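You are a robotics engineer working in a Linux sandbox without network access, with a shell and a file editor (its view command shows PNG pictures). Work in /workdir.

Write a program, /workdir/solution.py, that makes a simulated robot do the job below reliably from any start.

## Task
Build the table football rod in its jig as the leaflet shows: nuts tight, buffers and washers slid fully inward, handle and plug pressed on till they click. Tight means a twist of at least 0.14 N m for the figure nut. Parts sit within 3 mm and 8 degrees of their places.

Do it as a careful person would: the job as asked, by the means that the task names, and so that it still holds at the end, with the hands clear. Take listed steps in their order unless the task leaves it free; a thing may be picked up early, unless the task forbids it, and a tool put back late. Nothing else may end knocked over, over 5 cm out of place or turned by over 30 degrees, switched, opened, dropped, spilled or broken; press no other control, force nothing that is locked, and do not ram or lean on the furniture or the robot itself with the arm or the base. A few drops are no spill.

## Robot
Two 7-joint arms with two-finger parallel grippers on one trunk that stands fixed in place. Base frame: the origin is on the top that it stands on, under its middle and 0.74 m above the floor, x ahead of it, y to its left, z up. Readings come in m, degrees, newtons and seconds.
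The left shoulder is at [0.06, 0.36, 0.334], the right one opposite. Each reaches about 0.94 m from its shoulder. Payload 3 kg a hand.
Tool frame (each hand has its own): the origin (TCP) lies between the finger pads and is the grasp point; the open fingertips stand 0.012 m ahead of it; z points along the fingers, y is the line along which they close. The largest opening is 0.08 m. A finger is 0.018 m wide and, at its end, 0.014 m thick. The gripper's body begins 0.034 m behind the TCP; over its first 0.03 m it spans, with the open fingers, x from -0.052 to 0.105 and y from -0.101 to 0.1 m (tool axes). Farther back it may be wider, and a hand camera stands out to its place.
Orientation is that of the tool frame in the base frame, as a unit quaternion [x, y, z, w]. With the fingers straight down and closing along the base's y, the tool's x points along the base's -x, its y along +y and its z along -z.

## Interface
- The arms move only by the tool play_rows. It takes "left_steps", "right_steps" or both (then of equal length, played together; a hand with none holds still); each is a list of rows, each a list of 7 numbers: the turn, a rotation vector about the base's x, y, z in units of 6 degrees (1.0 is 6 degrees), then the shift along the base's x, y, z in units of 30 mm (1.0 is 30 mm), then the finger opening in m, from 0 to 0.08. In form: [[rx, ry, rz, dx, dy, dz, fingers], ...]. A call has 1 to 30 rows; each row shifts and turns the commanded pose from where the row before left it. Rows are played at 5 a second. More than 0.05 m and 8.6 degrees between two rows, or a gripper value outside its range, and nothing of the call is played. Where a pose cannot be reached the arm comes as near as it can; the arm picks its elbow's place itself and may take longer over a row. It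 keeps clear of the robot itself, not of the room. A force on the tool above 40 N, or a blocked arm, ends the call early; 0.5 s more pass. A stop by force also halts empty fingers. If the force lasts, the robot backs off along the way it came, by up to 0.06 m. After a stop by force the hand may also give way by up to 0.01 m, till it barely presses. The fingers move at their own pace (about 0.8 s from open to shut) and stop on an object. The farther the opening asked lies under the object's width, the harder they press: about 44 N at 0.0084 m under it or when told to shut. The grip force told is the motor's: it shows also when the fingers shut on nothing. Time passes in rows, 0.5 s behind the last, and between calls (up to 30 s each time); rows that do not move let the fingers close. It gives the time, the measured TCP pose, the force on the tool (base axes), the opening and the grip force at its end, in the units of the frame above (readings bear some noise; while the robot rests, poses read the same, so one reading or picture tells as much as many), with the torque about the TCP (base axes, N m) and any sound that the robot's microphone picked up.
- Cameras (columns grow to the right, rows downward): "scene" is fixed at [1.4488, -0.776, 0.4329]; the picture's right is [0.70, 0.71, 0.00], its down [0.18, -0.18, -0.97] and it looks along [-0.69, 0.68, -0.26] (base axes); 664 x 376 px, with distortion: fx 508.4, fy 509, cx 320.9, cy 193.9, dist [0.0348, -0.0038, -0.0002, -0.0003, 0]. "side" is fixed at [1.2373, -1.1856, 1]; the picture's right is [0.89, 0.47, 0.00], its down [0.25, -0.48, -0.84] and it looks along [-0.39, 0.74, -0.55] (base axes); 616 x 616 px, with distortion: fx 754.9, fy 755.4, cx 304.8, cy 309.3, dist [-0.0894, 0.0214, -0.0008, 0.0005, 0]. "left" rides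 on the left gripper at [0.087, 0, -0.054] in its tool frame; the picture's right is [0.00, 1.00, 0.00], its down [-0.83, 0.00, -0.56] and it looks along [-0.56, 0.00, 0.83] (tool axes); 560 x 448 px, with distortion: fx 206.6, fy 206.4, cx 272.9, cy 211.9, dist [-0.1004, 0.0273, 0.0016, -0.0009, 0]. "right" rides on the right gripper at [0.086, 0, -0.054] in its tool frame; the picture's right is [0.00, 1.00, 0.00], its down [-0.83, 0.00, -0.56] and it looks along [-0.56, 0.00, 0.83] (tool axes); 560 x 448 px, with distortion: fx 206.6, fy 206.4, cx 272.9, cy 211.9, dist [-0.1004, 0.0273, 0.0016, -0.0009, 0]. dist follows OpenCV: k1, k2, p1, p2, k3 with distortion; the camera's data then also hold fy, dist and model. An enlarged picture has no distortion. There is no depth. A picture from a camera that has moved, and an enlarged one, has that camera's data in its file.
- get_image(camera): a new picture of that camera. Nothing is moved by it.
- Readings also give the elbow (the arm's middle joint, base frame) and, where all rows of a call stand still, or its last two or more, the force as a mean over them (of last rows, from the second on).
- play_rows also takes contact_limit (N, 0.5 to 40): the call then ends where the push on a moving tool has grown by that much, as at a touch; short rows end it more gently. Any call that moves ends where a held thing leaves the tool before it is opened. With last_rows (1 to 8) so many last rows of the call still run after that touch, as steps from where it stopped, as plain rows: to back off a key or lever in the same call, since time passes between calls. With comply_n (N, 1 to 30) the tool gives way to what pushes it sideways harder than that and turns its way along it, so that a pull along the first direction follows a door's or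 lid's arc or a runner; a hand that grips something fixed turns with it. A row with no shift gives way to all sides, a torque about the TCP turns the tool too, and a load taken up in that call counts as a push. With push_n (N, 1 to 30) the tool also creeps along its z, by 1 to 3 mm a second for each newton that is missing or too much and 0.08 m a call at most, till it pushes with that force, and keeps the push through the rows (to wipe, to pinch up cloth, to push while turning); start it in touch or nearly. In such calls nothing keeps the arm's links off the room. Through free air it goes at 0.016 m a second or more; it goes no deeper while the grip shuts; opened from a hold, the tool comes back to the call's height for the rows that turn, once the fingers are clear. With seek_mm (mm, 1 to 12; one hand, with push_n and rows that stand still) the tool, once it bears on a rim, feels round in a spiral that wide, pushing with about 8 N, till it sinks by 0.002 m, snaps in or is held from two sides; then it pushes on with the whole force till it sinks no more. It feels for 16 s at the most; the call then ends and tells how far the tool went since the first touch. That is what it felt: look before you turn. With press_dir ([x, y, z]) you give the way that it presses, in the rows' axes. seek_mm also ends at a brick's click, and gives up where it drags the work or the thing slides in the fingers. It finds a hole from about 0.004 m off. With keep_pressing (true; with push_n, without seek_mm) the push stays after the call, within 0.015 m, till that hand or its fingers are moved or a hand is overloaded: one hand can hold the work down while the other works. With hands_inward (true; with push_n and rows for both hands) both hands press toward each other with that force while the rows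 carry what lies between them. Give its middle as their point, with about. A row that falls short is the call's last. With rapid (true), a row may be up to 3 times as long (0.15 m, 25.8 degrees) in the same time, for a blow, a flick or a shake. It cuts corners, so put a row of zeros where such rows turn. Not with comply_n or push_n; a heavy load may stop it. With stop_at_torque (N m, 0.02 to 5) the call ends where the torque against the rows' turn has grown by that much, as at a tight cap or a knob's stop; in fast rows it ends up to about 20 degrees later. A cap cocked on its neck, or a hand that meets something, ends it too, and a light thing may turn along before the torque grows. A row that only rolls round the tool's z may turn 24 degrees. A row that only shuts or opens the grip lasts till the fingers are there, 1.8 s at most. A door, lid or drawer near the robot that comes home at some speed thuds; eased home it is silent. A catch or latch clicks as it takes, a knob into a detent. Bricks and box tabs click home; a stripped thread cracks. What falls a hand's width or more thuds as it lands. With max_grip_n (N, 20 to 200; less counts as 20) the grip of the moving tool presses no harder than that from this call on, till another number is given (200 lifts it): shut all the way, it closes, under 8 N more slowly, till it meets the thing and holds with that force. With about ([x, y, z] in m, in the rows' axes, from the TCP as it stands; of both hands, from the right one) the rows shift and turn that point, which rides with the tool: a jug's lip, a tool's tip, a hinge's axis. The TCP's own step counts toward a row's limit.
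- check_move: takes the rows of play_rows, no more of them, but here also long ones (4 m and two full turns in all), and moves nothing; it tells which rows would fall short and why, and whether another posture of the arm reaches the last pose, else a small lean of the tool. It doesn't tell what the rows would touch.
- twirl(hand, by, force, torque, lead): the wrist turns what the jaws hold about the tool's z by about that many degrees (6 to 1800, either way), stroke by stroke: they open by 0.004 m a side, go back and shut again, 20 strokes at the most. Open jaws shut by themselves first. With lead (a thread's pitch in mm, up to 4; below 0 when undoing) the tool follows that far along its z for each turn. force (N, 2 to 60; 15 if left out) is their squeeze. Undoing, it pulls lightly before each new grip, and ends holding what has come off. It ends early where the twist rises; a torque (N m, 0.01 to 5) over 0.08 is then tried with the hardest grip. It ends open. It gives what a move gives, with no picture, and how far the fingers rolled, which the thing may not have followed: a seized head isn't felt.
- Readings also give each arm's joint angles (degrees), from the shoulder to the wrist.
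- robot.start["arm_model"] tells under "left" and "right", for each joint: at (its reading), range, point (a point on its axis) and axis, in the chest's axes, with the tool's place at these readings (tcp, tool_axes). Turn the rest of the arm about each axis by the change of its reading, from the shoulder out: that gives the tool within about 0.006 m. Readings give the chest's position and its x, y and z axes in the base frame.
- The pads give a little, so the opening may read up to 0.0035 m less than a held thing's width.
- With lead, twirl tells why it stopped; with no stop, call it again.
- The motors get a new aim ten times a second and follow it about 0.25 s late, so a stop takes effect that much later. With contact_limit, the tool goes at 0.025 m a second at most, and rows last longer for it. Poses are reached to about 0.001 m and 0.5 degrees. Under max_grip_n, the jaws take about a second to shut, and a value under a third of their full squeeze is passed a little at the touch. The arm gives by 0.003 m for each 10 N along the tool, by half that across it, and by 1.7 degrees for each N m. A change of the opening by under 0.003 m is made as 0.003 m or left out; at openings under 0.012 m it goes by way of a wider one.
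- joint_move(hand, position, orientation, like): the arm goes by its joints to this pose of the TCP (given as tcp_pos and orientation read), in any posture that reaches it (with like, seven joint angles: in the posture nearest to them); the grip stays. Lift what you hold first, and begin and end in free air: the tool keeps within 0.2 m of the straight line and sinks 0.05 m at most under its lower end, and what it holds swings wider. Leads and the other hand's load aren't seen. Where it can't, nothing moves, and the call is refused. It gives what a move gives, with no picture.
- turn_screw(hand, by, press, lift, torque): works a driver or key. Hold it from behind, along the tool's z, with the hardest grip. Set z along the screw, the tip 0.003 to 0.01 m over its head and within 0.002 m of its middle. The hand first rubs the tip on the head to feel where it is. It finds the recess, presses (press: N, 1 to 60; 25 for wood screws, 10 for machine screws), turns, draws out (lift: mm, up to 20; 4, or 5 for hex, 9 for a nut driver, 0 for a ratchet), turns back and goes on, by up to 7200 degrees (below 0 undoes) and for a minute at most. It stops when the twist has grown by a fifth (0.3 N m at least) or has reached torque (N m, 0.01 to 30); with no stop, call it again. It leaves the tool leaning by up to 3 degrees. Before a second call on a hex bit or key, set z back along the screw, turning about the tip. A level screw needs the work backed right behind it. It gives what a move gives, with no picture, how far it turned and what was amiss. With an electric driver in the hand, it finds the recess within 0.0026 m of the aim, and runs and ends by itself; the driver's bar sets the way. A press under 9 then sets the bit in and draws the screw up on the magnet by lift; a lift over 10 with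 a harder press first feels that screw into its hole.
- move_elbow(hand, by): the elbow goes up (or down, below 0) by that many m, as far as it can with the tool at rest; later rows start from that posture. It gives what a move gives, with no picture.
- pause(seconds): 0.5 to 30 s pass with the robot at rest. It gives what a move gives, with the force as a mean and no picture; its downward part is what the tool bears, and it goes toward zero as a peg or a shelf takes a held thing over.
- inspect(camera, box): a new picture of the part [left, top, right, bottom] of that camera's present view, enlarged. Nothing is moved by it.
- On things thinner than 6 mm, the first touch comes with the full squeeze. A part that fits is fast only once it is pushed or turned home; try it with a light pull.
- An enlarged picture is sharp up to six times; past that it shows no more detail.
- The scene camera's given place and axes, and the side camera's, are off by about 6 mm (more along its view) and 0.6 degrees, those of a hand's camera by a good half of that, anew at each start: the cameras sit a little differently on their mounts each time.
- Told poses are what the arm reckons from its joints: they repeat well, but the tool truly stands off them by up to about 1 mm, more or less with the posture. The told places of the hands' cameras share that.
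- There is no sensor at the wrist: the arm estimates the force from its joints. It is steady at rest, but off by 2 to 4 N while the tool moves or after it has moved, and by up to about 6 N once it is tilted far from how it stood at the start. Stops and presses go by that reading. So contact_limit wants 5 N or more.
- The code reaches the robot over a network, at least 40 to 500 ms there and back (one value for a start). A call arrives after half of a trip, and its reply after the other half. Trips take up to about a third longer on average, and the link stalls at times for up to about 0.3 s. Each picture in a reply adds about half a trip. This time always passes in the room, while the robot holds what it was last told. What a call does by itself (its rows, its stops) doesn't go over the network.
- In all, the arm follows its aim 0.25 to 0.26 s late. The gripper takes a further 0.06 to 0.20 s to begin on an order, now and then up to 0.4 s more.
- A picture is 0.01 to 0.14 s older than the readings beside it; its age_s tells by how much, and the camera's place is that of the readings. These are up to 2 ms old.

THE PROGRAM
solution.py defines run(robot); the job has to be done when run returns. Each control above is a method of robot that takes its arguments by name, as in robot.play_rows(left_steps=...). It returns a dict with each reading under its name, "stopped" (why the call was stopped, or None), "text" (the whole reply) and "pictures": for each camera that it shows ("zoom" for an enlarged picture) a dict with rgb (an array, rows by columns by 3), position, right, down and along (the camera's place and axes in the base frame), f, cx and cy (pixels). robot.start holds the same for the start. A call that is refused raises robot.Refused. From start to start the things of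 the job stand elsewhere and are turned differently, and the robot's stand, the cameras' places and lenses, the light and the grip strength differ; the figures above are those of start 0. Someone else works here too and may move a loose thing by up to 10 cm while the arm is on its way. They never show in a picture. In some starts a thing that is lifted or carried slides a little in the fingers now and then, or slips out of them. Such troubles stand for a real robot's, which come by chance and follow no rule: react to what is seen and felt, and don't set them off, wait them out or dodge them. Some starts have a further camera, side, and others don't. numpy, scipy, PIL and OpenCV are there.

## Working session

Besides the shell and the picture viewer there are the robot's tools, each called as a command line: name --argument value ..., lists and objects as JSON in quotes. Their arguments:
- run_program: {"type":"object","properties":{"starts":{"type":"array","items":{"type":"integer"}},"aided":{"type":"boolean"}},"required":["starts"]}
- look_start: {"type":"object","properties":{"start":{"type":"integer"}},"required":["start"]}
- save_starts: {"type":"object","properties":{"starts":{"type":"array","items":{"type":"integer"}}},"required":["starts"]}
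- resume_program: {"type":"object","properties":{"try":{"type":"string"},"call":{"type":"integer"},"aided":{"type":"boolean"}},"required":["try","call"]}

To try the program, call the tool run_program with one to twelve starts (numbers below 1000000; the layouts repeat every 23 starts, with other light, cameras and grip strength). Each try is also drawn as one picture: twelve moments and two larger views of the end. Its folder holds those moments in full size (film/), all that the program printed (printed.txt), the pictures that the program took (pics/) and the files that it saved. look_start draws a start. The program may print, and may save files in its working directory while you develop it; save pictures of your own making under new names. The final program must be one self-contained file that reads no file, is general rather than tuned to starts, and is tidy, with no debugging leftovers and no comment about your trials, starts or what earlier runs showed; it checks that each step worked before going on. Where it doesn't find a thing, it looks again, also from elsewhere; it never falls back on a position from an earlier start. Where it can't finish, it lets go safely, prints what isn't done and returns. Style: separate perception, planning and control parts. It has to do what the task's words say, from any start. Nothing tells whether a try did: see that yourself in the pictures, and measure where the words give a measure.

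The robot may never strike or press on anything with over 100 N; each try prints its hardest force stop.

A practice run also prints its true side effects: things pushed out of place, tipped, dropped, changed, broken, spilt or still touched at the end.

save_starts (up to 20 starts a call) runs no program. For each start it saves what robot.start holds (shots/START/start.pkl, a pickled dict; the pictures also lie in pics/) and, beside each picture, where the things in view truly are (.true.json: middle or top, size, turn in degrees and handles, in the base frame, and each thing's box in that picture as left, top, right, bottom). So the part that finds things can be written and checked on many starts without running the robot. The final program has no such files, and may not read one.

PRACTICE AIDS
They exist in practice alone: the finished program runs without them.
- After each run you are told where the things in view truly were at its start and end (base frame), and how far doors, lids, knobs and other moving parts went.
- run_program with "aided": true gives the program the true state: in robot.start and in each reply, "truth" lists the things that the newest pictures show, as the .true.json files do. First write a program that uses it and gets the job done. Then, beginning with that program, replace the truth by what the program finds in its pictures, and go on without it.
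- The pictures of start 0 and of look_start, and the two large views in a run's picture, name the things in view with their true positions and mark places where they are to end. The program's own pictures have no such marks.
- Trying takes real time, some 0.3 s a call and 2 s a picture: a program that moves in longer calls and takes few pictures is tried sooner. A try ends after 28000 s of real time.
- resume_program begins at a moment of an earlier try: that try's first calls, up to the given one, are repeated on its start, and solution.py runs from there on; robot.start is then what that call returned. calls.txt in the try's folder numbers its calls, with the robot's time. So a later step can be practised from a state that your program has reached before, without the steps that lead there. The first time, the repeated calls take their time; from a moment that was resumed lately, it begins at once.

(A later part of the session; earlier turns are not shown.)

```bash
cd /workdir && cat src/b_perception.py
```

```text
# ============================================================================
# Perception
# ============================================================================

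# Each cue is higher on the thing that it names than on what lies around it.
CUES = {"red": lambda r, g, b: r - g,
        "wood": lambda r, g, b: r - b,
        "brass": lambda r, g, b: (r + g) / 2 - b,
        "dark": lambda r, g, b: -(r + g + b) / 3,
        "white": lambda r, g, b: 150 * np.log(r / g) + 45 * np.log(np.minimum(g, 100)),
        "hole": lambda r, g, b: -r}


class View:
    """A picture of a hand camera, with the tool's pose and the camera's mount."""

    def __init__(self, picture, tool, mount, gap):
        self.rgb = picture["rgb"]
        self.focal = np.array([picture["f"], picture.get("fy", picture["f"])])
        self.middle = np.array([picture["cx"], picture["cy"]])
        self.dist = np.array(picture.get("dist", np.zeros(5)), float)
        self.tool, self.mount, self.gap = tool, mount, gap
        self._cues = {}

    @property
    def camera(self):
        return self.tool @ self.mount

    @property
    def size(self):
        return np.array(self.rgb.shape[1::-1])

    def pixels(self, local):
        """Pixels of points given in the camera's frame."""
        depth = np.maximum(local[:, 2], 0.005)
        x, y = np.clip(local[:, 0] / depth, -3, 3), np.clip(local[:, 1] / depth, -3, 3)
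        k1, k2, p1, p2, k3 = self.dist
        r2 = x * x + y * y
        radial = 1 + r2 * (k1 + r2 * (k2 + r2 * k3))
        bent = np.c_[x * radial + 2 * p1 * x * y + p2 * (r2 + 2 * x * x),
                     y * radial + p1 * (r2 + 2 * y * y) + 2 * p2 * x * y]
        return bent * self.focal + self.middle

    def project(self, points):
        return self.pixels(apply(inverse(self.camera), np.atleast_2d(points)))

    def cue(self, name):
        if name not in self._cues:
            mixed = CUES[name](*cv2.split(self.rgb.astype(np.float32) + 8))
            self._cues[name] = cv2.GaussianBlur(mixed, (0, 0), 1.0)
        return self._cues[name]

    def hand_outlines(self):
        to_camera = inverse(self.mount)
        return [hull(self.pixels(apply(to_camera, piece.points)))[1] for piece in hand_shape(self.gap)]


def sample(image, pixels):
    pixels = pixels.astype(np.float32)
    return cv2.remap(image, pixels[..., 0], pixels[..., 1], cv2.INTER_LINEAR, borderMode=cv2.BORDER_REPLICATE)


def hull(pixels):
    index = cv2.convexHull(pixels.astype(np.float32), returnPoints=False)[:, 0]
    return index, pixels[index]


def depth_inside(polygon, pixels):
    """How far pixels lie inside a convex polygon; negative outside."""
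    edges = np.roll(polygon, -1, axis=0) - polygon
    sizes = np.linalg.norm(edges, axis=1)
    real = sizes > 1e-6
    if not real.any():
        return np.full(len(pixels), -np.inf)
    outward = np.c_[edges[real, 1], -edges[real, 0]] / sizes[real, None]
    return -(pixels @ outward.T - (polygon[real] * outward).sum(axis=1)).max(axis=1)


def outline(view, shape, to_camera, spacing=4.0):
    """Points on the shape's visible outline, as (cue, points in its frame, outward normals)."""
    local = [apply(to_camera, piece.points) for piece in shape]
    hulls = [hull(view.pixels(points)) for points in local]
    hand = view.hand_outlines()
    found = []
    for piece, points, (index, polygon) in zip(shape, local, hulls):
        if piece.cue is None:
            continue
        if piece.normal is not None:
            sight = points.mean(axis=0)
            if (to_camera[:3, :3] @ piece.normal) @ sight > -0.2 * length(sight):
                continue
        edges = np.roll(polygon, -1, axis=0) - polygon
        sizes = np.linalg.norm(edges, axis=1)
        run = np.r_[0, np.cumsum(sizes)]
        along = np.arange(spacing / 2, run[-1], max(spacing, run[-1] / 1000))
        k = np.searchsorted(run, along, side="right") - 1
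        part = (along - run[k]) / sizes[k]
        pixels = polygon[k] + edges[k] * part[:, None]
        normals = np.c_[edges[k, 1], -edges[k, 0]] / sizes[k, None]
        seen = ((pixels > 4) & (pixels < view.size - 5)).all(axis=1)
        covers = hand + [h[1] for other, h in zip(shape, hulls)
                         if other is not piece and other.normal is None and piece.normal is None]
        for cover in covers:
            seen &= depth_inside(cover, pixels + 3 * normals) < -1.5
        a, b = index[k][seen], np.roll(index, -1)[k][seen]
        part = part[seen] * points[a, 2] / (part[seen] * points[a, 2] + (1 - part[seen]) * points[b, 2])
        if len(a):
            on_part = piece.points[a] + (piece.points[b] - piece.points[a]) * part[:, None]
            found.append((piece.cue, on_part, normals[seen]))
    return found


def find_edges(image, pixels, normals, reach):
    """Along each normal, the offset of the cue's steepest drop, and whether there is one."""
    steps = np.arange(-reach - 1, reach + 1.01, 0.5)
    profile = sample(image, pixels[:, None] + normals[:, None] * steps[:, None])
    drop, steps = (profile[:, :-4] - profile[:, 4:]) / 2, steps[2:-2]
    rows = np.arange(len(pixels))
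    best = np.clip(np.argmax(drop * (1 - 0.4 * (steps / reach) ** 2), axis=1), 1, len(steps) - 2)
    for _ in range(3):
        uphill = (drop[rows, best + 1] > drop[rows, best]).astype(int) - (drop[rows, best - 1] > drop[rows, best])
        best = np.clip(best + uphill, 1, len(steps) - 2)
    before, peak, after = drop[rows, best - 1], drop[rows, best], drop[rows, best + 1]
    offset = steps[best] + 0.25 * (before - after) / np.minimum(before - 2 * peak + after, -1e-6)
    return offset, (peak > 1.2) & (peak >= before) & (peak >= after)


def edge_matches(view, shape, to_camera, reach):
    """Outline points, their normals and the edges found for them; also how many were sought."""
    matches, sought = [(np.zeros((0, 3)), np.zeros((0, 2)), np.zeros((0, 2)))], 0
    for cue, points, normals in outline(view, shape, to_camera):
        pixels = view.pixels(apply(to_camera, points))
        offset, found = find_edges(view.cue(cue), pixels, normals, reach)
        matches.append((points[found], normals[found], (pixels + normals * offset[:, None])[found]))
        sought += len(points)
    return [np.concatenate(column) for column in zip(*matches)], sought


def shifted_matches(view, shape, to_camera, radius):
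    """Matches from sliding the whole outline over the picture to where it fits best."""
    groups = outline(view, shape, to_camera, spacing=8.0)
    if not groups:
        return np.zeros((0, 3)), np.zeros((0, 2)), np.zeros((0, 2))
    sight = to_camera[:3, :3] @ np.vstack([g[1] for g in groups]).mean(axis=0) + origin(to_camera)
    reach = min(radius * view.focal[0] / max(sight[2], 0.02), 140.0)
    stride = max(1.5, reach / 30)
    grid = np.arange(-reach, reach + stride, stride)
    slides = np.stack(np.meshgrid(grid, grid), axis=-1).reshape(-1, 2)
    score = -0.02 * sum(len(g[1]) for g in groups) * (slides ** 2).sum(axis=1) / reach ** 2
    for cue, points, normals in groups:
        pixels = view.pixels(apply(to_camera, points))[:, None] + slides
        across = (1.0 + stride) * normals[:, None]
        score += np.tanh((sample(view.cue(cue), pixels - across) - sample(view.cue(cue), pixels + across)) / 15).sum(0)
    points, normals = (np.vstack([g[k] for g in groups]) for k in (1, 2))
    return points, normals, view.pixels(apply(to_camera, points)) + slides[np.argmax(score)]


def align(views, shape, place, spread, search, reaches):
    """Fits parameters so that the shape's outline lies on the edges in all views.

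    place(x, k) gives the shape's pose in camera k; x is expected within spread of zero.
    Each view may stand a little off its told place, and edges may all show a little too far out or in.
    Returns x and, for each view, the share of the outline that met an edge.
    """
    count, wobbles = len(spread), len(views) > 1
    spread = np.r_[spread, [0.2 * MM] * 3 * len(views) * wobbles, 0.3]
    x = np.zeros(len(spread))

    def placed(x, k):
        return shift(*x[count + 3 * k:count + 3 * k + 3 * wobbles]) @ place(x, k)

    def misses(x, matches):
        return [((view.pixels(apply(placed(x, k), points)) - edges) * normals).sum(axis=1) + x[-1]
                for k, (view, (points, normals, edges)) in enumerate(zip(views, matches))]

    def improved(x, matches, scale, weight):
        for _ in range(2):
            miss = np.concatenate(misses(x, matches))
            slope = np.array([np.concatenate(misses(x + 1e-3 * step, matches)) - miss
                              for step in np.diag(spread)]).T * 1e3
            change = np.zeros(len(x))
            for _ in range(8):
                trust = weight / (1 + ((miss + slope @ change) / scale) ** 2)
                change = -np.linalg.solve(slope.T @ (slope * trust[:, None]) + np.eye(len(x)),
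                                          slope.T @ (trust * miss) + x / spread)
            x = x + change * spread
        return x

    if search:
        x = improved(x, [shifted_matches(view, shape, place(x, k), search) for k, view in enumerate(views)], 50, 0.02)
    for reach in reaches:
        matches, sought = zip(*(edge_matches(view, shape, placed(x, k), reach) for k, view in enumerate(views)))
        x = improved(x, matches, max(reach / 4, 0.7), 0.1)
    shares = [(np.abs(miss) < 1.5).sum() / max(total, 20) for miss, total in zip(misses(x, matches), sought)]
    return x[:count], shares


def fit_pose(views, shape, guess, spread, search=5 * MM, axes=np.eye(4), reaches=(12, 8, 5, 3, 3)):
    """The pose near the guess at which the shape matches the views, and the share of outline that matches.

    spread gives the guess's uncertainty along and about the axes, by default those of the base.
    """
    frame = moved(axes, origin(guess) - origin(axes))
    cameras, within = [inverse(view.camera) @ frame for view in views], inverse(frame) @ guess
    x, shares = align(views, shape, lambda x, k: cameras[k] @ twist(x) @ within, spread, search, reaches)
    return frame @ twist(x) @ within, min(shares)


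def with_covers(shape, pose, covers):
    """The shape, with the parts that stand before it as pieces that hide its outline."""
    return shape + [Piece(apply(inverse(pose), points)) for part in covers for points in part.outlines]


def held_pose(view, kind, held):
    """The pose in the tool frame of the part between the fingers, or None. It may have slid or swung."""
    shape = kind.shape
    if kind is BUFFER:
        squash = min(1.0, (view.gap + MM) / np.ptp(kind.points[:, 0]))
        shape = [Piece(piece.points * (squash, 1, 1), piece.cue) for piece in shape]
    tries = [(0, 5 * MM, (1.5 * MM, 0.3 * MM, 0.7 * MM, 0.7, 2, 0.7))]
    tries += [(swing, 14 * MM, (6 * MM, 0.3 * MM, 3 * MM, 1.5, 8, 1.5)) for swing in (0, -15, 15, -30, 30)]
    best, share = None, 0.45
    for swing, search, spread in tries:
        fit = fit_pose([view], shape, view.tool @ turn(y=swing) @ held, spread, search, view.tool)
        if fit[1] > share + (0.0 if best is None else 0.1):
            best, share = inverse(view.tool) @ fit[0], fit[1]
        if share > 0.8:
            break
    return best


def calibrate(views, nest):
    """The camera's true mount, and the nest's pose, from views of a nest at different wrist angles."""
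    told = views[0].mount
    spread = [5 * MM] * 3 + [0.5] * 3 + [6 * MM] * 3 + [0.1, 0.1, 2.0]

    def place(x, k):
        return inverse(views[k].tool @ told @ twist(x[:6])) @ nest @ twist(x[6:12])

    x, shares = align(views, NEST.shape, place, spread, 16 * MM, (14, 10, 7, 5, 3, 3))
    return told @ twist(x[:6]), nest @ twist(x[6:12]), min(shares)


def ramp(values, low, high):
    return np.clip((values - low) / (high - low), 0, 1)


def narrower(image, cells):
    """The image without its patches that are wider than so many cells."""
    return cv2.morphologyEx(image, cv2.MORPH_TOPHAT, cv2.getStructuringElement(cv2.MORPH_ELLIPSE, (cells, cells)))


def grown(mask, cells):
    return cv2.dilate(mask, cv2.getStructuringElement(cv2.MORPH_ELLIPSE, (2 * cells + 1, 2 * cells + 1)))


class Chart:
    """A picture redrawn as a map of the bench, with its colours sorted by comparing them to the mat's."""

    CELL = 2 * MM
    CORNER = np.array([0.16, -0.64])
    CELLS = (320, 640)

    def __init__(self, view, mat, covers=(), plate=None):
        """covers are outlines of known things, which are left out; on the plate dark and white tell nothing."""
        self.eye, self.mat, self.level = origin(view.camera), mat, mat + 12 * MM
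        cells = np.indices(self.CELLS).reshape(2, -1).T
        points = np.c_[self.CORNER + cells * self.CELL, np.full(len(cells), self.level)]
        pixels = view.project(points)
        seen = ((pixels > 1) & (pixels < view.size - 2)).all(axis=1)
        seen &= np.linalg.norm((points - self.eye)[:, :2], axis=1) < 1.3 * (self.eye[2] - self.level)
        for cover in view.hand_outlines():
            seen[seen] = depth_inside(cover, pixels[seen]) < -3
        self.seen = seen.reshape(self.CELLS)
        self.colours = self.sorted_colours(sample(view.rgb, pixels.reshape(*self.CELLS, 2)).astype(np.float32) + 4)
        covered = grown(self.drawn([self.shadow(points) for points in covers]), 2)
        self.colours = {name: image * (1 - covered) for name, image in self.colours.items()}
        if plate is not None:
            for name in ("dark", "white", "other"):
                self.colours[name] *= 1 - grown(self.drawn([self.shadow(plate)]), 3)

    def shadow(self, points):
        """Where the points appear on the map."""
        return self.eye + (points - self.eye) * (self.eye[2] - self.level) / (self.eye[2] - points[:, 2:])

    def sorted_colours(self, rgb):
        bright = rgb.mean(axis=2)
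        redness, yellowness = np.log(rgb[..., 0] / rgb[..., 1]), np.log(rgb[..., 1] / rgb[..., 2])
        lit = self.seen & (bright > 0.65 * np.percentile(bright[self.seen], 75))
        greenest = lit & (redness < np.percentile(redness[lit], 40))
        redness, yellowness = redness - np.median(redness[greenest]), yellowness - np.median(yellowness[greenest])
        mat = (lit & (np.abs(redness) < 0.045) & (np.abs(yellowness) < 0.045)).astype(np.uint8)
        mat = cv2.morphologyEx(mat, cv2.MORPH_OPEN, np.ones((7, 7)))
        self.on_mat = cv2.fillConvexPoly(np.zeros_like(mat), cv2.convexHull(cv2.findNonZero(mat)), 1)
        weight = np.float32(mat + 1e-3 * lit + 1e-6)
        bright /= cv2.GaussianBlur(bright * weight, (0, 0), 12) / cv2.GaussianBlur(weight, (0, 0), 12)
        red = ramp(redness, 0.45, 0.7)
        brass = ramp(yellowness, 0.4, 0.6) * (1 - red)
        wood = ramp(redness, 0.17, 0.25) * ramp(yellowness, 0.1, 0.18) * (1 - red) * (1 - brass)
        grey = (1 - red) * (1 - brass) * (1 - wood)
        other = np.maximum(ramp(np.hypot(redness, yellowness), 0.04, 0.08), ramp(np.abs(np.log(bright)), 0.35, 0.55))
        colours = {"red": red, "brass": brass, "wood": wood, "other": other,
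                   "dark": narrower(grey * ramp(bright, 0.85, 0.5), 29),
                   "white": narrower(grey * ramp(bright, 0.95, 1.25) * ramp(redness, 0.03, 0.07), 17)}
        return {name: np.float32(image * grown(self.on_mat, 3) * self.seen) for name, image in colours.items()}

    @classmethod
    def drawn(cls, polygons, size=None):
        """The union of convex polygons, on the map's cells or on a patch of that many cells about the origin."""
        image = np.zeros(cls.CELLS if size is None else (size, size), np.uint8)
        corner = cls.CORNER if size is None else -(size // 2) * cls.CELL
        for points in polygons:
            cells = hull((points[:, :2] - corner) / cls.CELL)[1]
            cv2.fillConvexPoly(image, np.round(cells[:, ::-1] * 16).astype(np.int32), 1, shift=4)
        return image

    def likeness(self, look, pose, colours):
        """For every cell, how well the look in that pose over it matches the colours: 1 at best."""
        outlines = [apply(pose, piece.points) for piece in look]
        size = 2 * int(np.abs(np.vstack(outlines)[:, :2]).max() / self.CELL) + 17
        body = self.drawn(outlines, size)
        around = grown(body, 6) - grown(body, 2)
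        scores = []
        for cue in {piece.cue for piece in look}:
            inside = self.drawn([points for points, piece in zip(outlines, look) if piece.cue == cue], size)
            inside = inside if inside.sum() < 100 else cv2.erode(inside, np.ones((3, 3)))
            if cue == "mat":
                scores.append(1 - cv2.filter2D(colours["other"], -1, np.float32(inside / inside.sum())))
            else:
                scores.append(cv2.filter2D(colours[cue], -1, np.float32(inside / inside.sum() - around / around.sum())))
        return (np.mean(scores, axis=0) + np.min(scores, axis=0)) / 2

    def sightings(self, kinds, least=0.45):
        """The parts that seem to show, likeliest first. What an earlier kind explains is hidden from later ones."""
        colours, found = dict(self.colours), []
        for kind in kinds:
            poses = [turn(z=yaw) @ lie for lie, repeat in kind.lies for yaw in np.arange(0, max(repeat, 1), 7.5)]
            best, which = np.zeros(self.CELLS, np.float32), np.zeros(self.CELLS, int)
            for k, pose in enumerate(poses):
                score = self.likeness(kind.look, pose, colours)
                which[score > best], best = k, np.maximum(best, score)
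            while best.max() > least:
                cell = np.unravel_index(np.argmax(best), self.CELLS)
                pose = shift(*(self.CORNER + np.array(cell) * self.CELL), self.mat) @ poses[which[cell]]
                outlines = [apply(pose, piece.points) for piece in kind.look if piece.cue != "mat"]
                middle = (outlines[0][:, 2].min() + outlines[0][:, 2].max()) / 2
                parallax = (self.eye - origin(pose))[:2] * (middle - self.level) / (self.eye[2] - self.level)
                found.append(Part(kind, moved(pose, [*parallax, 0])))
                body = self.drawn(outlines + Part(kind, pose).outlines)
                if best[cell] > 0.7:
                    colours = {name: image * (1 - grown(body, 3)) for name, image in colours.items()}
                best[grown(body, 6) > 0] = 0
        return found


def shows_stud(view, top_face):
    """Whether bright steel stands in the middle of a figure half's upper face, and not a dark hole."""
    green = view.rgb[..., 1].astype(np.float32)
    middle, around = (np.median(sample(green, view.project(apply(top_face, disc(radius, 0)))[None]))
                      for radius in (1.3, 7))
    return middle > around + 10


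def groove_depth(view, handle):
    """How clearly the handle's two grooves show where they belong, toward its +y end."""
    along, around = np.meshgrid(np.arange(0, 48, 0.25), np.radians(np.arange(-25, 26, 5)))
    eye = apply(inverse(handle), origin(view.camera))
    around += np.arctan2(eye[0], eye[2])
    points = np.stack([16 * np.sin(around), along, 16 * np.cos(around)], axis=-1) * MM
    pixels = view.project(apply(handle, points.reshape(-1, 3))).reshape(*along.shape, 2)
    profile = sample(view.rgb.mean(axis=2, dtype=np.float32), pixels).mean(axis=0)
    dips = median_filter(profile, 17, mode="nearest") - profile
    return sum(dips[np.abs(along[0] - groove) < 2.5].max() for groove in (10, 38))


def lying_spread(kind):
    tilt = 3.0 if kind is PLUG else 0.1
    return 6 * MM, 6 * MM, 0.1 * MM, tilt, tilt, 8.0


def right_way_round(view, part):
    """A handle's outline is the same from both ends; its grooves tell which is which."""
    if part.kind is HANDLE:
        part.pose = max(part.pose, part.pose @ turn(z=180), key=lambda handle: groove_depth(view, handle))
    return part


def recognised(view, seen, mat):
    """The part that a close-up shows lying where one was seen from afar or earlier, or None."""
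    kind, guesses = seen.kind, [seen.pose]
    for lie, repeat in kind.lies:
        yaws = [heading(seen.pose)] if kind.is_long else range(0, max(repeat, 1), 30)
        guesses += [shift(*origin(seen.pose)[:2], mat) @ turn(z=yaw) @ lie for yaw in yaws]
    pose, share = max((fit_pose([view], [*kind.shape, *kind.stand], guess, lying_spread(kind), 9 * MM)
                       for guess in guesses), key=lambda fit: fit[1])
    if kind is FRONT and shows_stud(view, pose @ shift(z=HALF_THICKNESS)):
        kind = BACK
        pose, share = fit_pose([view], kind.shape, pose @ shift(z=HALF_THICKNESS), lying_spread(kind))
    return right_way_round(view, Part(kind, pose)) if share > 0.55 else None


def found_astray(views, seen):
    """The part that close-ups from several sides show near a sighting, at any height and slant; or None."""
    kind = seen.kind
    if kind.is_long:
        attitudes = [turn(z=heading(seen.pose) + yaw) @ turn(x, y)
                     for yaw, x, y in itertools.product((0, 180), (0, -22, 22), (0, -22, 22))]
    else:
        attitudes = [turn(z=yaw) @ turn(x) for x in (0, 35, -35, 65, -65) for yaw in range(0, 360, 45)]
        attitudes += [turn(x=90), turn(x=-90)]
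    shape = [Piece(piece.points - kind.middle, piece.cue, piece.normal) for piece in kind.shape]
    fit = partial(fit_pose, views, shape, spread=[12 * MM] * 3 + [12.0] * 3)
    fits = [fit(shift(*seen.middle) @ attitude, search=25 * MM, reaches=(24, 14, 8)) for attitude in attitudes]
    fits = [fit(pose, search=0) for pose, _ in sorted(fits, key=lambda each: -each[1])[:5]]
    pose, share = max(fits, key=lambda each: each[1])
    pose = (spun_toward(pose, UP) if kind in ROUND else pose) @ shift(*-kind.middle)
    return right_way_round(views[0], Part(kind, pose)) if share > 0.5 else None


def cross_hole(view, guess, reach=9):
    """The middle of the mouth of one of the rod's cross holes, or None if none shows within reach millimetres.

    The guess lies on the rod's axis, with y along the rod and z along the hole. Chrome mirrors
    the room in streaks along the rod, and the hole's rim is the one thing that cuts across them.
    """
    step, half = 0.1, 42
    x, y = np.meshgrid(*[np.arange(-reach - half * step, reach + half * step, step)] * 2)
    points = apply(guess, np.stack([x, y, np.full_like(x, 6.8)], axis=-1) * MM)
    pixels = view.project(points.reshape(-1, 3)).reshape(*x.shape, 2)
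    skin = cv2.GaussianBlur(sample(view.rgb, pixels).astype(np.float32), (0, 0), 1.5)
    cuts = np.linalg.norm(np.gradient(skin, axis=0), axis=2)
    cuts /= cuts + 3
    u, v = np.meshgrid(*[np.arange(-half, half + 1) * step] * 2)
    radius = np.hypot(u, v) + 1e-9
    rim, beyond = (np.exp(-((radius - r) / 0.15) ** 2) * np.abs(v) / radius for r in (3.2, 3.9))
    score = cv2.filter2D(cuts, -1, np.float32(rim / rim.sum() - beyond / beyond.sum()))[half:-half, half:-half]
    best = tuple(np.array(np.unravel_index(np.argmax(score), score.shape)) + half)
    return points[best] if score.max() > 0.2 else None
```

```bash
cd /workdir && cat src/c_planning.py src/d_control.py
```

```text
# ============================================================================
# Planning
# ============================================================================

@dataclass
class Grip:
    """A way to hold a part that is so wide, with jaws that open by the squeeze less.

    The tool comes down the part's z at one of the yaws, till that point of the part lies so deep
    ahead of the TCP. The slant then turns it about its own x and y through the point, and the
    spins about the part's y.
    """
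    point: tuple
    depth: float
    width: float
    yaws: tuple = (0, 180)
    squeeze: float = 10 * MM
    slant: tuple = (0, 0)
    spins: tuple = (0,)

    def tools(self, pose):
        return [pose @ turn(y=spin) @ shift(*np.multiply(self.point, MM)) @ turn(z=yaw) @ FINGERS_DOWN
                @ turn(*self.slant) @ shift(z=-self.depth * MM) for spin in self.spins for yaw in self.yaws]

    def reaches(self, tool, pose):
        """Whether the point lies between the pads."""
        x, _, z = apply(inverse(tool) @ pose, np.multiply(self.point, MM))
        return abs(x) < FINGER_EDGE and z < 11.3 * MM


ACROSS, ALL_ROUND = (90, -90), tuple(range(0, 360, 45))
GRIPS = {BACK: Grip((1, 0, -7), 7.5, 30 * MM),
         FRONT: Grip((17.5, 0, 6), 7.8, 30 * MM),
         NUT: Grip((0, 0, 5), 9.5, 21 * MM, ALL_ROUND),
         BUFFER: Grip((0, 0, 0), 5, 27 * MM, ACROSS, 3 * MM),
         WASHER: Grip((0, 0, 0), 5, 27 * MM, ACROSS),
         HANDLE: Grip((0, 0, 0), 4, 32 * MM, ACROSS),
         PLUG: Grip((0, 10.5, 0), 5, 27 * MM, ACROSS),
         ROD: Grip((0, 0, 0), 3, 14 * MM, ACROSS)}
# Places along a figure half, with its width and thickness there.
FIGURE_SECTIONS = ((1, 30, 14), (17.5, 30, 14), (-14, 30, 14), (-31, 18, 10), (47, 14, 5.5), (70, 24, 7.4))
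MOST_LEAN, MOST_STRAIN = 50, 145


def righting_grips(kind, swings):
    """Slanted grips across a short round part that does not lie the way it is fitted."""
    point, spins = ((0, 0, 5), (0,)) if kind is NUT else ((0, 6 if kind is PLUG else 0, 0), ALL_ROUND)
    return [replace(GRIPS[kind], point=point, depth=3.5, slant=(0, swing), spins=spins) for swing in swings]


def fitting_grips(kind):
    """A ring can also be put on by a hand that leans outward."""
    return [GRIPS[kind], *(righting_grips(kind, (-22, -42)) if kind in (BUFFER, WASHER) else ())]


def shifting_grips(kind):
    """Grips that are good enough to lay a part elsewhere."""
    if kind is FRONT:
        grips = [Grip((x, 0, thick - 3.5), 16.5 - thick, width * MM) for x, width, thick in FIGURE_SECTIONS]
    elif kind is BACK:
        grips = [Grip((x, 0, -3.5), 4, width * MM) for x, width, _ in FIGURE_SECTIONS]
    elif kind is HANDLE:
        grips = [replace(GRIPS[kind], point=(0, y, 0)) for y in (0, -20, 20, -40, 40)]
    else:
        by_faces = [replace(GRIPS[kind], point=(0, kind.middle[1] / MM, 4), depth=1, width=np.ptp(kind.points[:, 1]),
                            yaws=(0, 180))] if kind in ROUND else []
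        grips = [GRIPS[kind], *righting_grips(kind, (-22, -42, 22, 42, 60)), *by_faces]
    return grips + [replace(grip, slant=(roll, 0)) for grip in grips for roll in (6, -6) if not any(grip.slant)]


def footprint(part, by=(0, 0, 0)):
    return Chart.drawn([points + by for points in part.outlines])


class Relief:
    """How high things stand over each cell of the chart."""

    def __init__(self, ground, parts):
        self.heights = ground.copy()
        for points in (points for part in parts for points in part.outlines):
            inside = Chart.drawn([points]) > 0
            self.heights[inside] = np.maximum(self.heights[inside], points[:, 2].max())

    def lift_needed(self, tool, gap):
        """How much higher the hand has to stay at this pose to touch nothing."""
        points = apply(tool, hand_points(gap))
        cells = np.round((points[:, :2] - Chart.CORNER) / Chart.CELL).astype(int)
        heights = self.heights[tuple(np.clip(cells, 0, np.array(Chart.CELLS) - 1).T)]
        return max(0.0, (heights - points[:, 2]).max())


class Bench:
    """What is known of the bench: the jig, the parts fitted in it, the loose parts and their stands."""

    def __init__(self, jig):
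        self.jig = jig
        self.mat = jig[2, 3] - NEST_ABOVE_MAT
        self.plate = Part(PLATE, jig)
        self.nests = [Part(NEST, jig @ shift(y=k * NEST_PITCH)) for k in (-1, 0, 1)]
        self.fitted, self.loose = [], []
        self.on_mat = np.zeros(Chart.CELLS, bool)
        self.wood = np.zeros(Chart.CELLS, bool)
        self.rests = np.zeros(Chart.CELLS, bool)

    @property
    def clear_height(self):
        """At this height of the TCP a hand and its load pass over everything."""
        return self.jig[2, 3] + 70 * MM

    def seat(self, k):
        """Where the halves of figure k belong, counted from the right."""
        return self.nests[k].pose @ SEAT_IN_NEST

    def outward(self, side, distance):
        """The pose on the fitted rod's axis that far from its middle hole, with y toward that side's end."""
        return self.seat(1) @ turn(z=90 - 90 * side) @ shift(y=distance)

    def ring_seat(self, kind, side):
        """A buffer stops at the outer nest, a washer at the buffer."""
        inner = 2 * HALF_LENGTHS[BUFFER] if kind is WASHER else 0
        return self.outward(side, NEST_PITCH + RING_STOP + inner + HALF_LENGTHS[kind])

    def all_of(self, *kinds):
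        return [part for part in self.loose if part.kind in kinds]

    def lacks(self, kind):
        return sum(part.kind is kind for part in self.loose + self.fitted) < COUNTS[kind]

    def neighbours(self, part):
        """The other loose parts that lie within a finger's room of it."""
        room = grown(footprint(part), 14) > 0
        return [other for other in self.loose
                if other is not part and other.kind is not ROD and room[footprint(other) > 0].any()]

    def note_ground(self, chart, y):
        """Takes the mat and the wooden stands from the chart's strip about that y."""
        strip = chart.seen & (np.abs(Chart.CORNER[1] + np.arange(Chart.CELLS[1]) * Chart.CELL - y) < 0.26)
        fringes = grown(np.uint8(chart.colours["red"] + chart.colours["brass"] > 0.3), 2) > 0
        self.wood[strip] = ((chart.colours["wood"] > 0.5) & ~fringes)[strip]
        self.on_mat |= chart.on_mat > 0
        for rod in self.all_of(ROD):
            self.rests |= grown(Chart.drawn(rod.outlines), 12) > 0

    def relief(self, without=(), coming=()):
        ground = self.mat + np.where(self.wood, np.where(self.rests, 31 * MM, 6 * MM), 0)
        parts = [self.plate, *self.nests, *self.fitted, *self.loose, *coming]
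        return Relief(ground, [part for part in parts if part not in without])

    def relief_with_figures(self, without):
        """The relief as it will be when the rod and the figures lie in the jig."""
        halves = [Part(kind, self.seat(k)) for kind in (BACK, FRONT) for k in range(3)]
        return self.relief([*without, *self.all_of(ROD)], [*halves, Part(ROD, self.seat(1) @ BAND_FROM_MIDDLE_HOLE)])

    def bare_mat(self, *reliefs):
        return self.on_mat & np.all([relief.heights < self.mat + MM for relief in reliefs], axis=0)

    @property
    def rods(self):
        return [part for part in self.loose + self.fitted if part.kind is ROD]

    def sliding_room(self, part):
        """Where the part can slide on the mat; it passes under the rod."""
        return self.bare_mat(self.relief([part, *self.rods])) | (grown(footprint(part), 1) > 0)


def viewpoint(mount, target, yaw, angle, distance, lean=(0, 0)):
    """The tool pose from which the camera sees the target at that angle to the fingers."""
    local = origin(mount) + distance * np.array([-np.sin(np.radians(angle)), 0, np.cos(np.radians(angle))])
    return shift(*target) @ turn(z=yaw) @ FINGERS_DOWN @ turn(*lean) @ shift(*-local)


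def calibration_poses(arm, nest):
    """Views of a nest that differ enough in yaw and lean to tell the camera's mount."""
    views = [(80, 20, 0, 0.16), (80, 45, -20, 0.2), (0, 15, 0, 0.16), (0, 45, 0, 0.2), (0, 45, 25, 0.16),
             (0, 10, -25, 0.16), (-90, 45, 0, 0.2), (-90, 20, 0, 0.16)]
    return [viewpoint(arm.mount, origin(nest), yaw * arm.side, angle, distance, (0, lean))
            for yaw, angle, lean, distance in views]


def survey_pose(arm, x, y):
    """The camera looks down on the whole depth of the mat from over this spot."""
    return viewpoint(arm.mount, (x, y, 0), 0, 17, 0.34, (0, 17))


def camera_over(arm, yaw, target, height):
    """The upright tool pose at that yaw and height from which the camera looks almost straight down on the target."""
    return tool_down((*target[:2], height), yaw) @ shift(-0.88 * arm.mount[0, 3])


def wrist_strain(arm, *tools):
    """How far the tool poses may turn the wrist from the middle of its range."""
    return max(abs(arm.wrist_turn(tool)) + lean(tool) for tool in tools)


def way_in(relief, arm, grips, pose, later=None):
    """The first (grip, tool pose, opening) with which the hand fits in by a part, or None.

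    later is the pose that the part is to get, for which the wrist must have room too.
    """
    def strain(tool):
        return wrist_strain(arm, tool, tool if later is None else later @ inverse(pose) @ tool)

    for grip in grips:
        tools = [tool for tool in grip.tools(pose) if lean(tool) < MOST_LEAN and strain(tool) < MOST_STRAIN]
        ways = [(relief.lift_needed(tool, grip.width + play + 2 * MM), tool, grip.width + play)
                for tool in sorted(tools, key=lambda tool: strain(tool) + 3 * lean(tool))
                for play in (14 * MM, 10 * MM, 6 * MM)]
        for lift, tool, opening in sorted(ways, key=lambda way: round(way[0] / (2 * MM))):
            if grip.reaches(raised(tool, lift), pose):
                return grip, raised(tool, lift), opening
    return None


def way_out(bench, part, tool, gap):
    """The shift that draws a part out from under the rod, so that it can be lifted; None if there is no room."""
    above = [points for rod in bench.rods if rod.pose[2, 3] > part.middle[2] for points in rod.outlines]
    under = grown(Chart.drawn(above), 3) > 0
    if not under[footprint(part) > 0].any():
        return np.zeros(3)
    relief, room = bench.relief([part]), bench.sliding_room(part)
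    ways = [origin(turn(z=angle) @ shift(1)) for angle in range(0, 360, 20)]
    for distance in np.arange(1, 16) * 5 * MM:
        ways = [way for way in ways if room[footprint(part, distance * way) > 0].all()
                and relief.lift_needed(moved(tool, distance * way), gap) < MM]
        for way in ways:
            if not under[footprint(part, distance * way) > 0].any():
                return distance * way
    return None


def release_pose(load, place):
    """The tool pose that lays the load at that place. What the hand cannot lean, the part tips by itself."""
    tool = place @ inverse(load.pose)
    excess = rotation_vector(tool_down((0, 0, 0), tool_yaw(tool)) @ inverse(tool)) * max(0, 1 - 30 / max(lean(tool), 1))
    tool = shift(*origin(place)) @ turn(*excess) @ shift(*-origin(place)) @ tool
    points = np.vstack([apply(load.pose, load.kind.points), hand_points(load.grip.width)])
    return raised(tool, apply(place, load.kind.points)[:, 2].min() - apply(tool, points)[:, 2].min())


def free_place(bench, arm):
    """The nearest pose on the mat at which the arm can lay down its load and take it again for fitting."""
    load, kind = arm.load, arm.load.kind
    now, later = bench.relief(), bench.relief_with_figures([])
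    taboo = np.uint8(~bench.bare_mat(now, later))
    places = []
    for yaw in ALL_ROUND:
        pose = shift(z=bench.mat) @ turn(z=yaw) @ kind.lies[0][0]
        if wrist_strain(arm, moved(release_pose(load, pose), origin(load.taken))) < MOST_STRAIN - 15:
            needed = grown(Chart.drawn(Part(kind, pose).outlines, 101), 12 if kind in ROUND else 6)
            for cell in np.argwhere(cv2.dilate(taboo, needed)[::4, ::4] == 0) * 4:
                places.append(moved(pose, [*(Chart.CORNER + cell * Chart.CELL), 0]))
    for pose in sorted(places, key=lambda pose: length(origin(pose) - origin(load.taken))):
        if now.lift_needed(release_pose(load, pose), load.grip.width + 20 * MM) < MM and any(
                later.lift_needed(tool, 56 * MM) == 0 and wrist_strain(arm, tool) < MOST_STRAIN - 5
                for tool in GRIPS[kind].tools(pose)):
            return pose
    return None


def search_pattern(way, step):
    """Offsets across the way of an insertion, nearest first."""
    first = DOWN if abs(way[2]) < 0.7 else np.array([0.0, 1.0, 0.0])
    spots = [(0, 0), (1, 0), (-1, 0), (0, 1), (0, -1), (1, 1), (1, -1), (-1, 1), (-1, -1), (2, 0), (-2, 0)]
    return [step * (a * first + b * np.cross(way, first)) for a, b in spots]


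# ============================================================================
# Control
# ============================================================================

ROW_SHIFT, ROW_TURN, ROW_GRID, ROWS_PER_CALL = 30 * MM, 6.0, 0.1 * MM, 30
TRAVEL, CARRY, NEAR, CREEP = 40 * MM, 25 * MM, 5 * MM, 1 * MM
WIDE_OPEN = 80 * MM
WRIST_MIDDLE = -45.0
SWING_HEIGHT = 0.17


@dataclass
class Load:
    """A held part: its pose in the tool frame, the grip on it and the pose from which it was taken."""
    kind: Kind
    pose: np.ndarray
    grip: Grip
    taken: np.ndarray


class Arm:
    """One arm with its hand camera. Keeps track of the commanded pose, from which the rows count."""

    def __init__(self, robot, name, readings):
        self.robot, self.name, self.readings = robot, name, readings
        self.side = 1 if name == "left" else -1
        self.aim, self.doubt = self.pose, 0.3
        self.opening, self.load, self.heard = WIDE_OPEN, None, ""
        self.lens = robot.start["pictures"][name]
        camera = np.eye(4)
        axes = np.c_[self.lens["right"], self.lens["down"], self.lens["along"]]
        camera[:3, :3], camera[:3, 3] = Rotation.from_matrix(axes).as_matrix(), self.lens["position"]
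        self.mount = inverse(self.pose) @ camera
        self.shoulder = np.add(readings["chest position"], readings["arm_model"][name]["point"][0])

    @property
    def pose(self):
        pose = shift(*self.readings[self.name + "_tcp_pos"])
        pose[:3, :3] = Rotation.from_quat(self.readings[self.name + "_orientation"]).as_matrix()
        return pose

    @property
    def gap(self):
        return self.readings[self.name + "_finger_gap"]

    @property
    def force(self):
        return np.array(self.readings[self.name + "_contact_force"])

    def bearing(self, tool):
        x, y, _ = origin(tool) - self.shoulder
        return np.degrees(np.arctan2(y, x))

    def wrist_turn(self, tool):
        """How far from the middle of its range the last joint stands at this tool pose, with the elbow up."""
        return wrapped(self.side * (tool_yaw(tool) - self.bearing(tool)) - WRIST_MIDDLE)

    def yaw(self, tool):
        """The tool's yaw, counted within the wrist's range."""
        return self.bearing(tool) + self.side * (self.wrist_turn(tool) + WRIST_MIDDLE)

    def steps_to(self, goal, pace):
        """How many rows the way from the commanded pose to the goal takes."""
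        gap = difference(goal, self.aim)
        swing = max(abs(self.yaw(goal) - self.yaw(self.aim)), length(gap[3:]))
        return int(max(1, np.ceil(length(gap[:3]) / pace), np.ceil(swing / min(7.5, 1.0 + 300 * pace))))

    def rows_through(self, poses):
        """Rows that lead the commanded pose through the poses."""
        rows = []
        for pose in poses:
            step = difference(pose, self.aim)
            step = np.r_[np.round(step[:3] / ROW_GRID) * ROW_GRID, np.round(step[3:], 2)]
            self.aim = shift(*(origin(self.aim) + step[:3])) @ turn(*step[3:]) @ shift(*-origin(self.aim)) @ self.aim
            rows.append([*(step[3:] / ROW_TURN).tolist(), *(step[:3] / ROW_SHIFT).tolist(), float(self.opening)])
        return rows

    def rows_to(self, goal, count):
        """Rows along a straight line, with the yaw going the way that the wrist allows."""
        start, yaws = self.aim, (self.yaw(self.aim), self.yaw(goal))
        leans = [turn(z=-yaw) @ shift(*-origin(pose)) @ pose for yaw, pose in zip(yaws, (start, goal))]
        lean_change = rotation_vector(leans[1] @ inverse(leans[0]))
        return self.rows_through(
            shift(*((1 - t) * origin(start) + t * origin(goal))) @ turn(z=(1 - t) * yaws[0] + t * yaws[1])
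            @ turn(*(t * lean_change)) @ leans[0] for t in np.arange(1, count + 1) / count)

    def still_rows(self, count):
        return [[0.0] * 6 + [float(self.opening)]] * count

    def note(self, reply):
        self.readings.update(reply)
        self.heard += str(reply.get("heard") or "")
        return reply

    def lose_aim(self):
        """After a stop the commanded pose is wherever the robot left it."""
        self.aim, self.doubt = self.pose, 25.0

    def play(self, rows, **limits):
        return play({self: rows}, **limits)

    def trust_reading(self):
        """At rest in free air the reading scatters about the commanded pose, so it tells where that is."""
        gain = self.doubt / (self.doubt + 1.0)
        step = gain * difference(self.pose, self.aim)
        self.aim = shift(*(origin(self.aim) + step[:3])) @ turn(*step[3:]) @ shift(*-origin(self.aim)) @ self.aim
        self.doubt = self.doubt * (1 - gain) + 0.02

    def move(self, *goals, pace=TRAVEL, settle=4):
        move({self: goals}, pace, settle)

    def swing(self, goal):
        """Goes to the goal by the joints, into the posture with the elbow up."""
        if self.aim[2, 3] < SWING_HEIGHT - 2 * MM:
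            self.move(at_height(self.aim, SWING_HEIGHT), settle=0)
        posture = [-self.side * self.bearing(goal), 10, 0, 135, 0, 40, self.wrist_turn(goal) + WRIST_MIDDLE]
        reply = self.note(self.robot.joint_move(
            hand=self.name, position=origin(goal).tolist(), like=[float(angle) for angle in posture],
            orientation=Rotation.from_matrix(goal[:3, :3]).as_quat().tolist()))
        if reply["stopped"]:
            self.lose_aim()
            raise Trouble(f"a move was stopped: {reply['stopped']}")
        self.aim, self.doubt = goal, 1.0

    def travel(self, goal, height, pace=TRAVEL):
        """Goes to the goal by way of that height. Rows wind the arm up in time, so long empty ways go by the joints."""
        if not self.load and (length(origin(goal) - origin(self.aim)) > 0.2
                              or abs(self.readings[self.name + "_joint angles"][2]) > 45):
            with contextlib.suppress(self.robot.Refused):
                self.swing(at_height(goal, max(goal[2, 3], SWING_HEIGHT)))
        over = [at_height(pose, height) for pose in (self.aim, goal) if pose[2, 3] < height - 2 * MM]
        self.move(*over, goal, pace=pace)

    def feel(self, goal, pace, limit):
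        """Goes toward the goal till the push has grown by the limit; returns why it stopped, or None."""
        return play(rows_along({self: [goal]}, pace, 2), contact_limit=limit)

    def set_fingers(self, opening):
        self.opening = float(np.clip(opening, 0, WIDE_OPEN))
        self.play(self.still_rows(3))

    def holds(self, grip):
        return -4.5 * MM < self.gap - grip.width < 1.5 * MM and self.readings[self.name + "_finger_force"] > 1.5

    def let_go(self, width):
        self.load = None
        self.set_fingers(width + 10 * MM)

    def press(self, way, travel, force):
        """Pushes on along the way in short steps, up to that force; returns whether something clicked."""
        self.heard, start, unloaded = "", self.aim, self.force
        for distance in np.arange(1.5 * MM, travel, 1.5 * MM):
            stopped = play(rows_along({self: [moved(start, distance * way)]}, CREEP, 2))
            if self.clicked or stopped or (unloaded - self.force) @ way > force:
                break
        self.move(moved(self.aim, (origin(self.pose) - origin(self.aim)) @ way * way), pace=NEAR)
        return self.clicked

    @property
    def clicked(self):
        return "snap" in self.heard or "click" in self.heard

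    def twirl(self, angle, torque):
        """Turns a nut down; returns whether the twist has reached the torque."""
        reply = self.note(self.robot.twirl(hand=self.name, by=float(np.clip(angle, 6, 1800)), force=40,
                                           torque=torque, lead=THREAD_PITCH / MM))
        self.opening = float(np.clip(self.gap, 0, WIDE_OPEN))
        self.lose_aim()
        return "torque asked" in (reply["stopped"] or "")

    def picture(self):
        picture = self.robot.get_image(camera=self.name)["pictures"][self.name]
        return View(picture, self.pose, self.mount, self.gap)

    def close_up(self, points, margin=8):
        """An enlarged picture of the part of the view in which the points lie."""
        whole = View(self.lens, self.pose, self.mount, self.gap)
        pixels = whole.project(points)
        low = np.clip(pixels.min(axis=0) - margin, 0, whole.size - 24)
        high = np.clip(pixels.max(axis=0) + margin, low + 20, whole.size - 1)
        reply = self.robot.inspect(camera=self.name, box=[int(v) for v in (*low, *high)])
        return View(reply["pictures"]["zoom"], self.pose, self.mount, self.gap)


def rows_along(ways, pace, settle):
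    """For each arm, rows through its goals; the arms keep in step."""
    rows = {arm: [] for arm in ways}
    for goals in zip(*ways.values()):
        count = max(arm.steps_to(goal, pace) for arm, goal in zip(ways, goals))
        for arm, goal in zip(ways, goals):
            rows[arm] += arm.rows_to(goal, count)
    return {arm: rows[arm] + arm.still_rows(settle) for arm in ways}


def play(rows, **limits):
    """Plays each arm's rows; returns why they were stopped, or None."""
    lead = next(iter(rows))
    for first in range(0, len(rows[lead]), ROWS_PER_CALL):
        steps = {arm.name + "_steps": rows[arm][first:first + ROWS_PER_CALL] for arm in rows}
        reply = lead.note(lead.robot.play_rows(**steps, **limits))
        if reply["stopped"]:
            for arm in rows:
                arm.lose_aim()
            return reply["stopped"]
    return None


def move(ways, pace=TRAVEL, settle=4):
    """Moves each arm through free air along its goals."""
    stopped = play(rows_along(ways, pace, settle))
    if stopped:
        raise Trouble(f"a move was stopped: {stopped}")
    for arm in ways:
        miss = difference(arm.pose, arm.aim)
        if length(miss[:3]) > 8 * MM or length(miss[3:]) > 3.0:
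            arm.lose_aim()
            raise Trouble(f"the {arm.name} arm fell short of its goal")
        if settle:
            arm.trust_reading()
```

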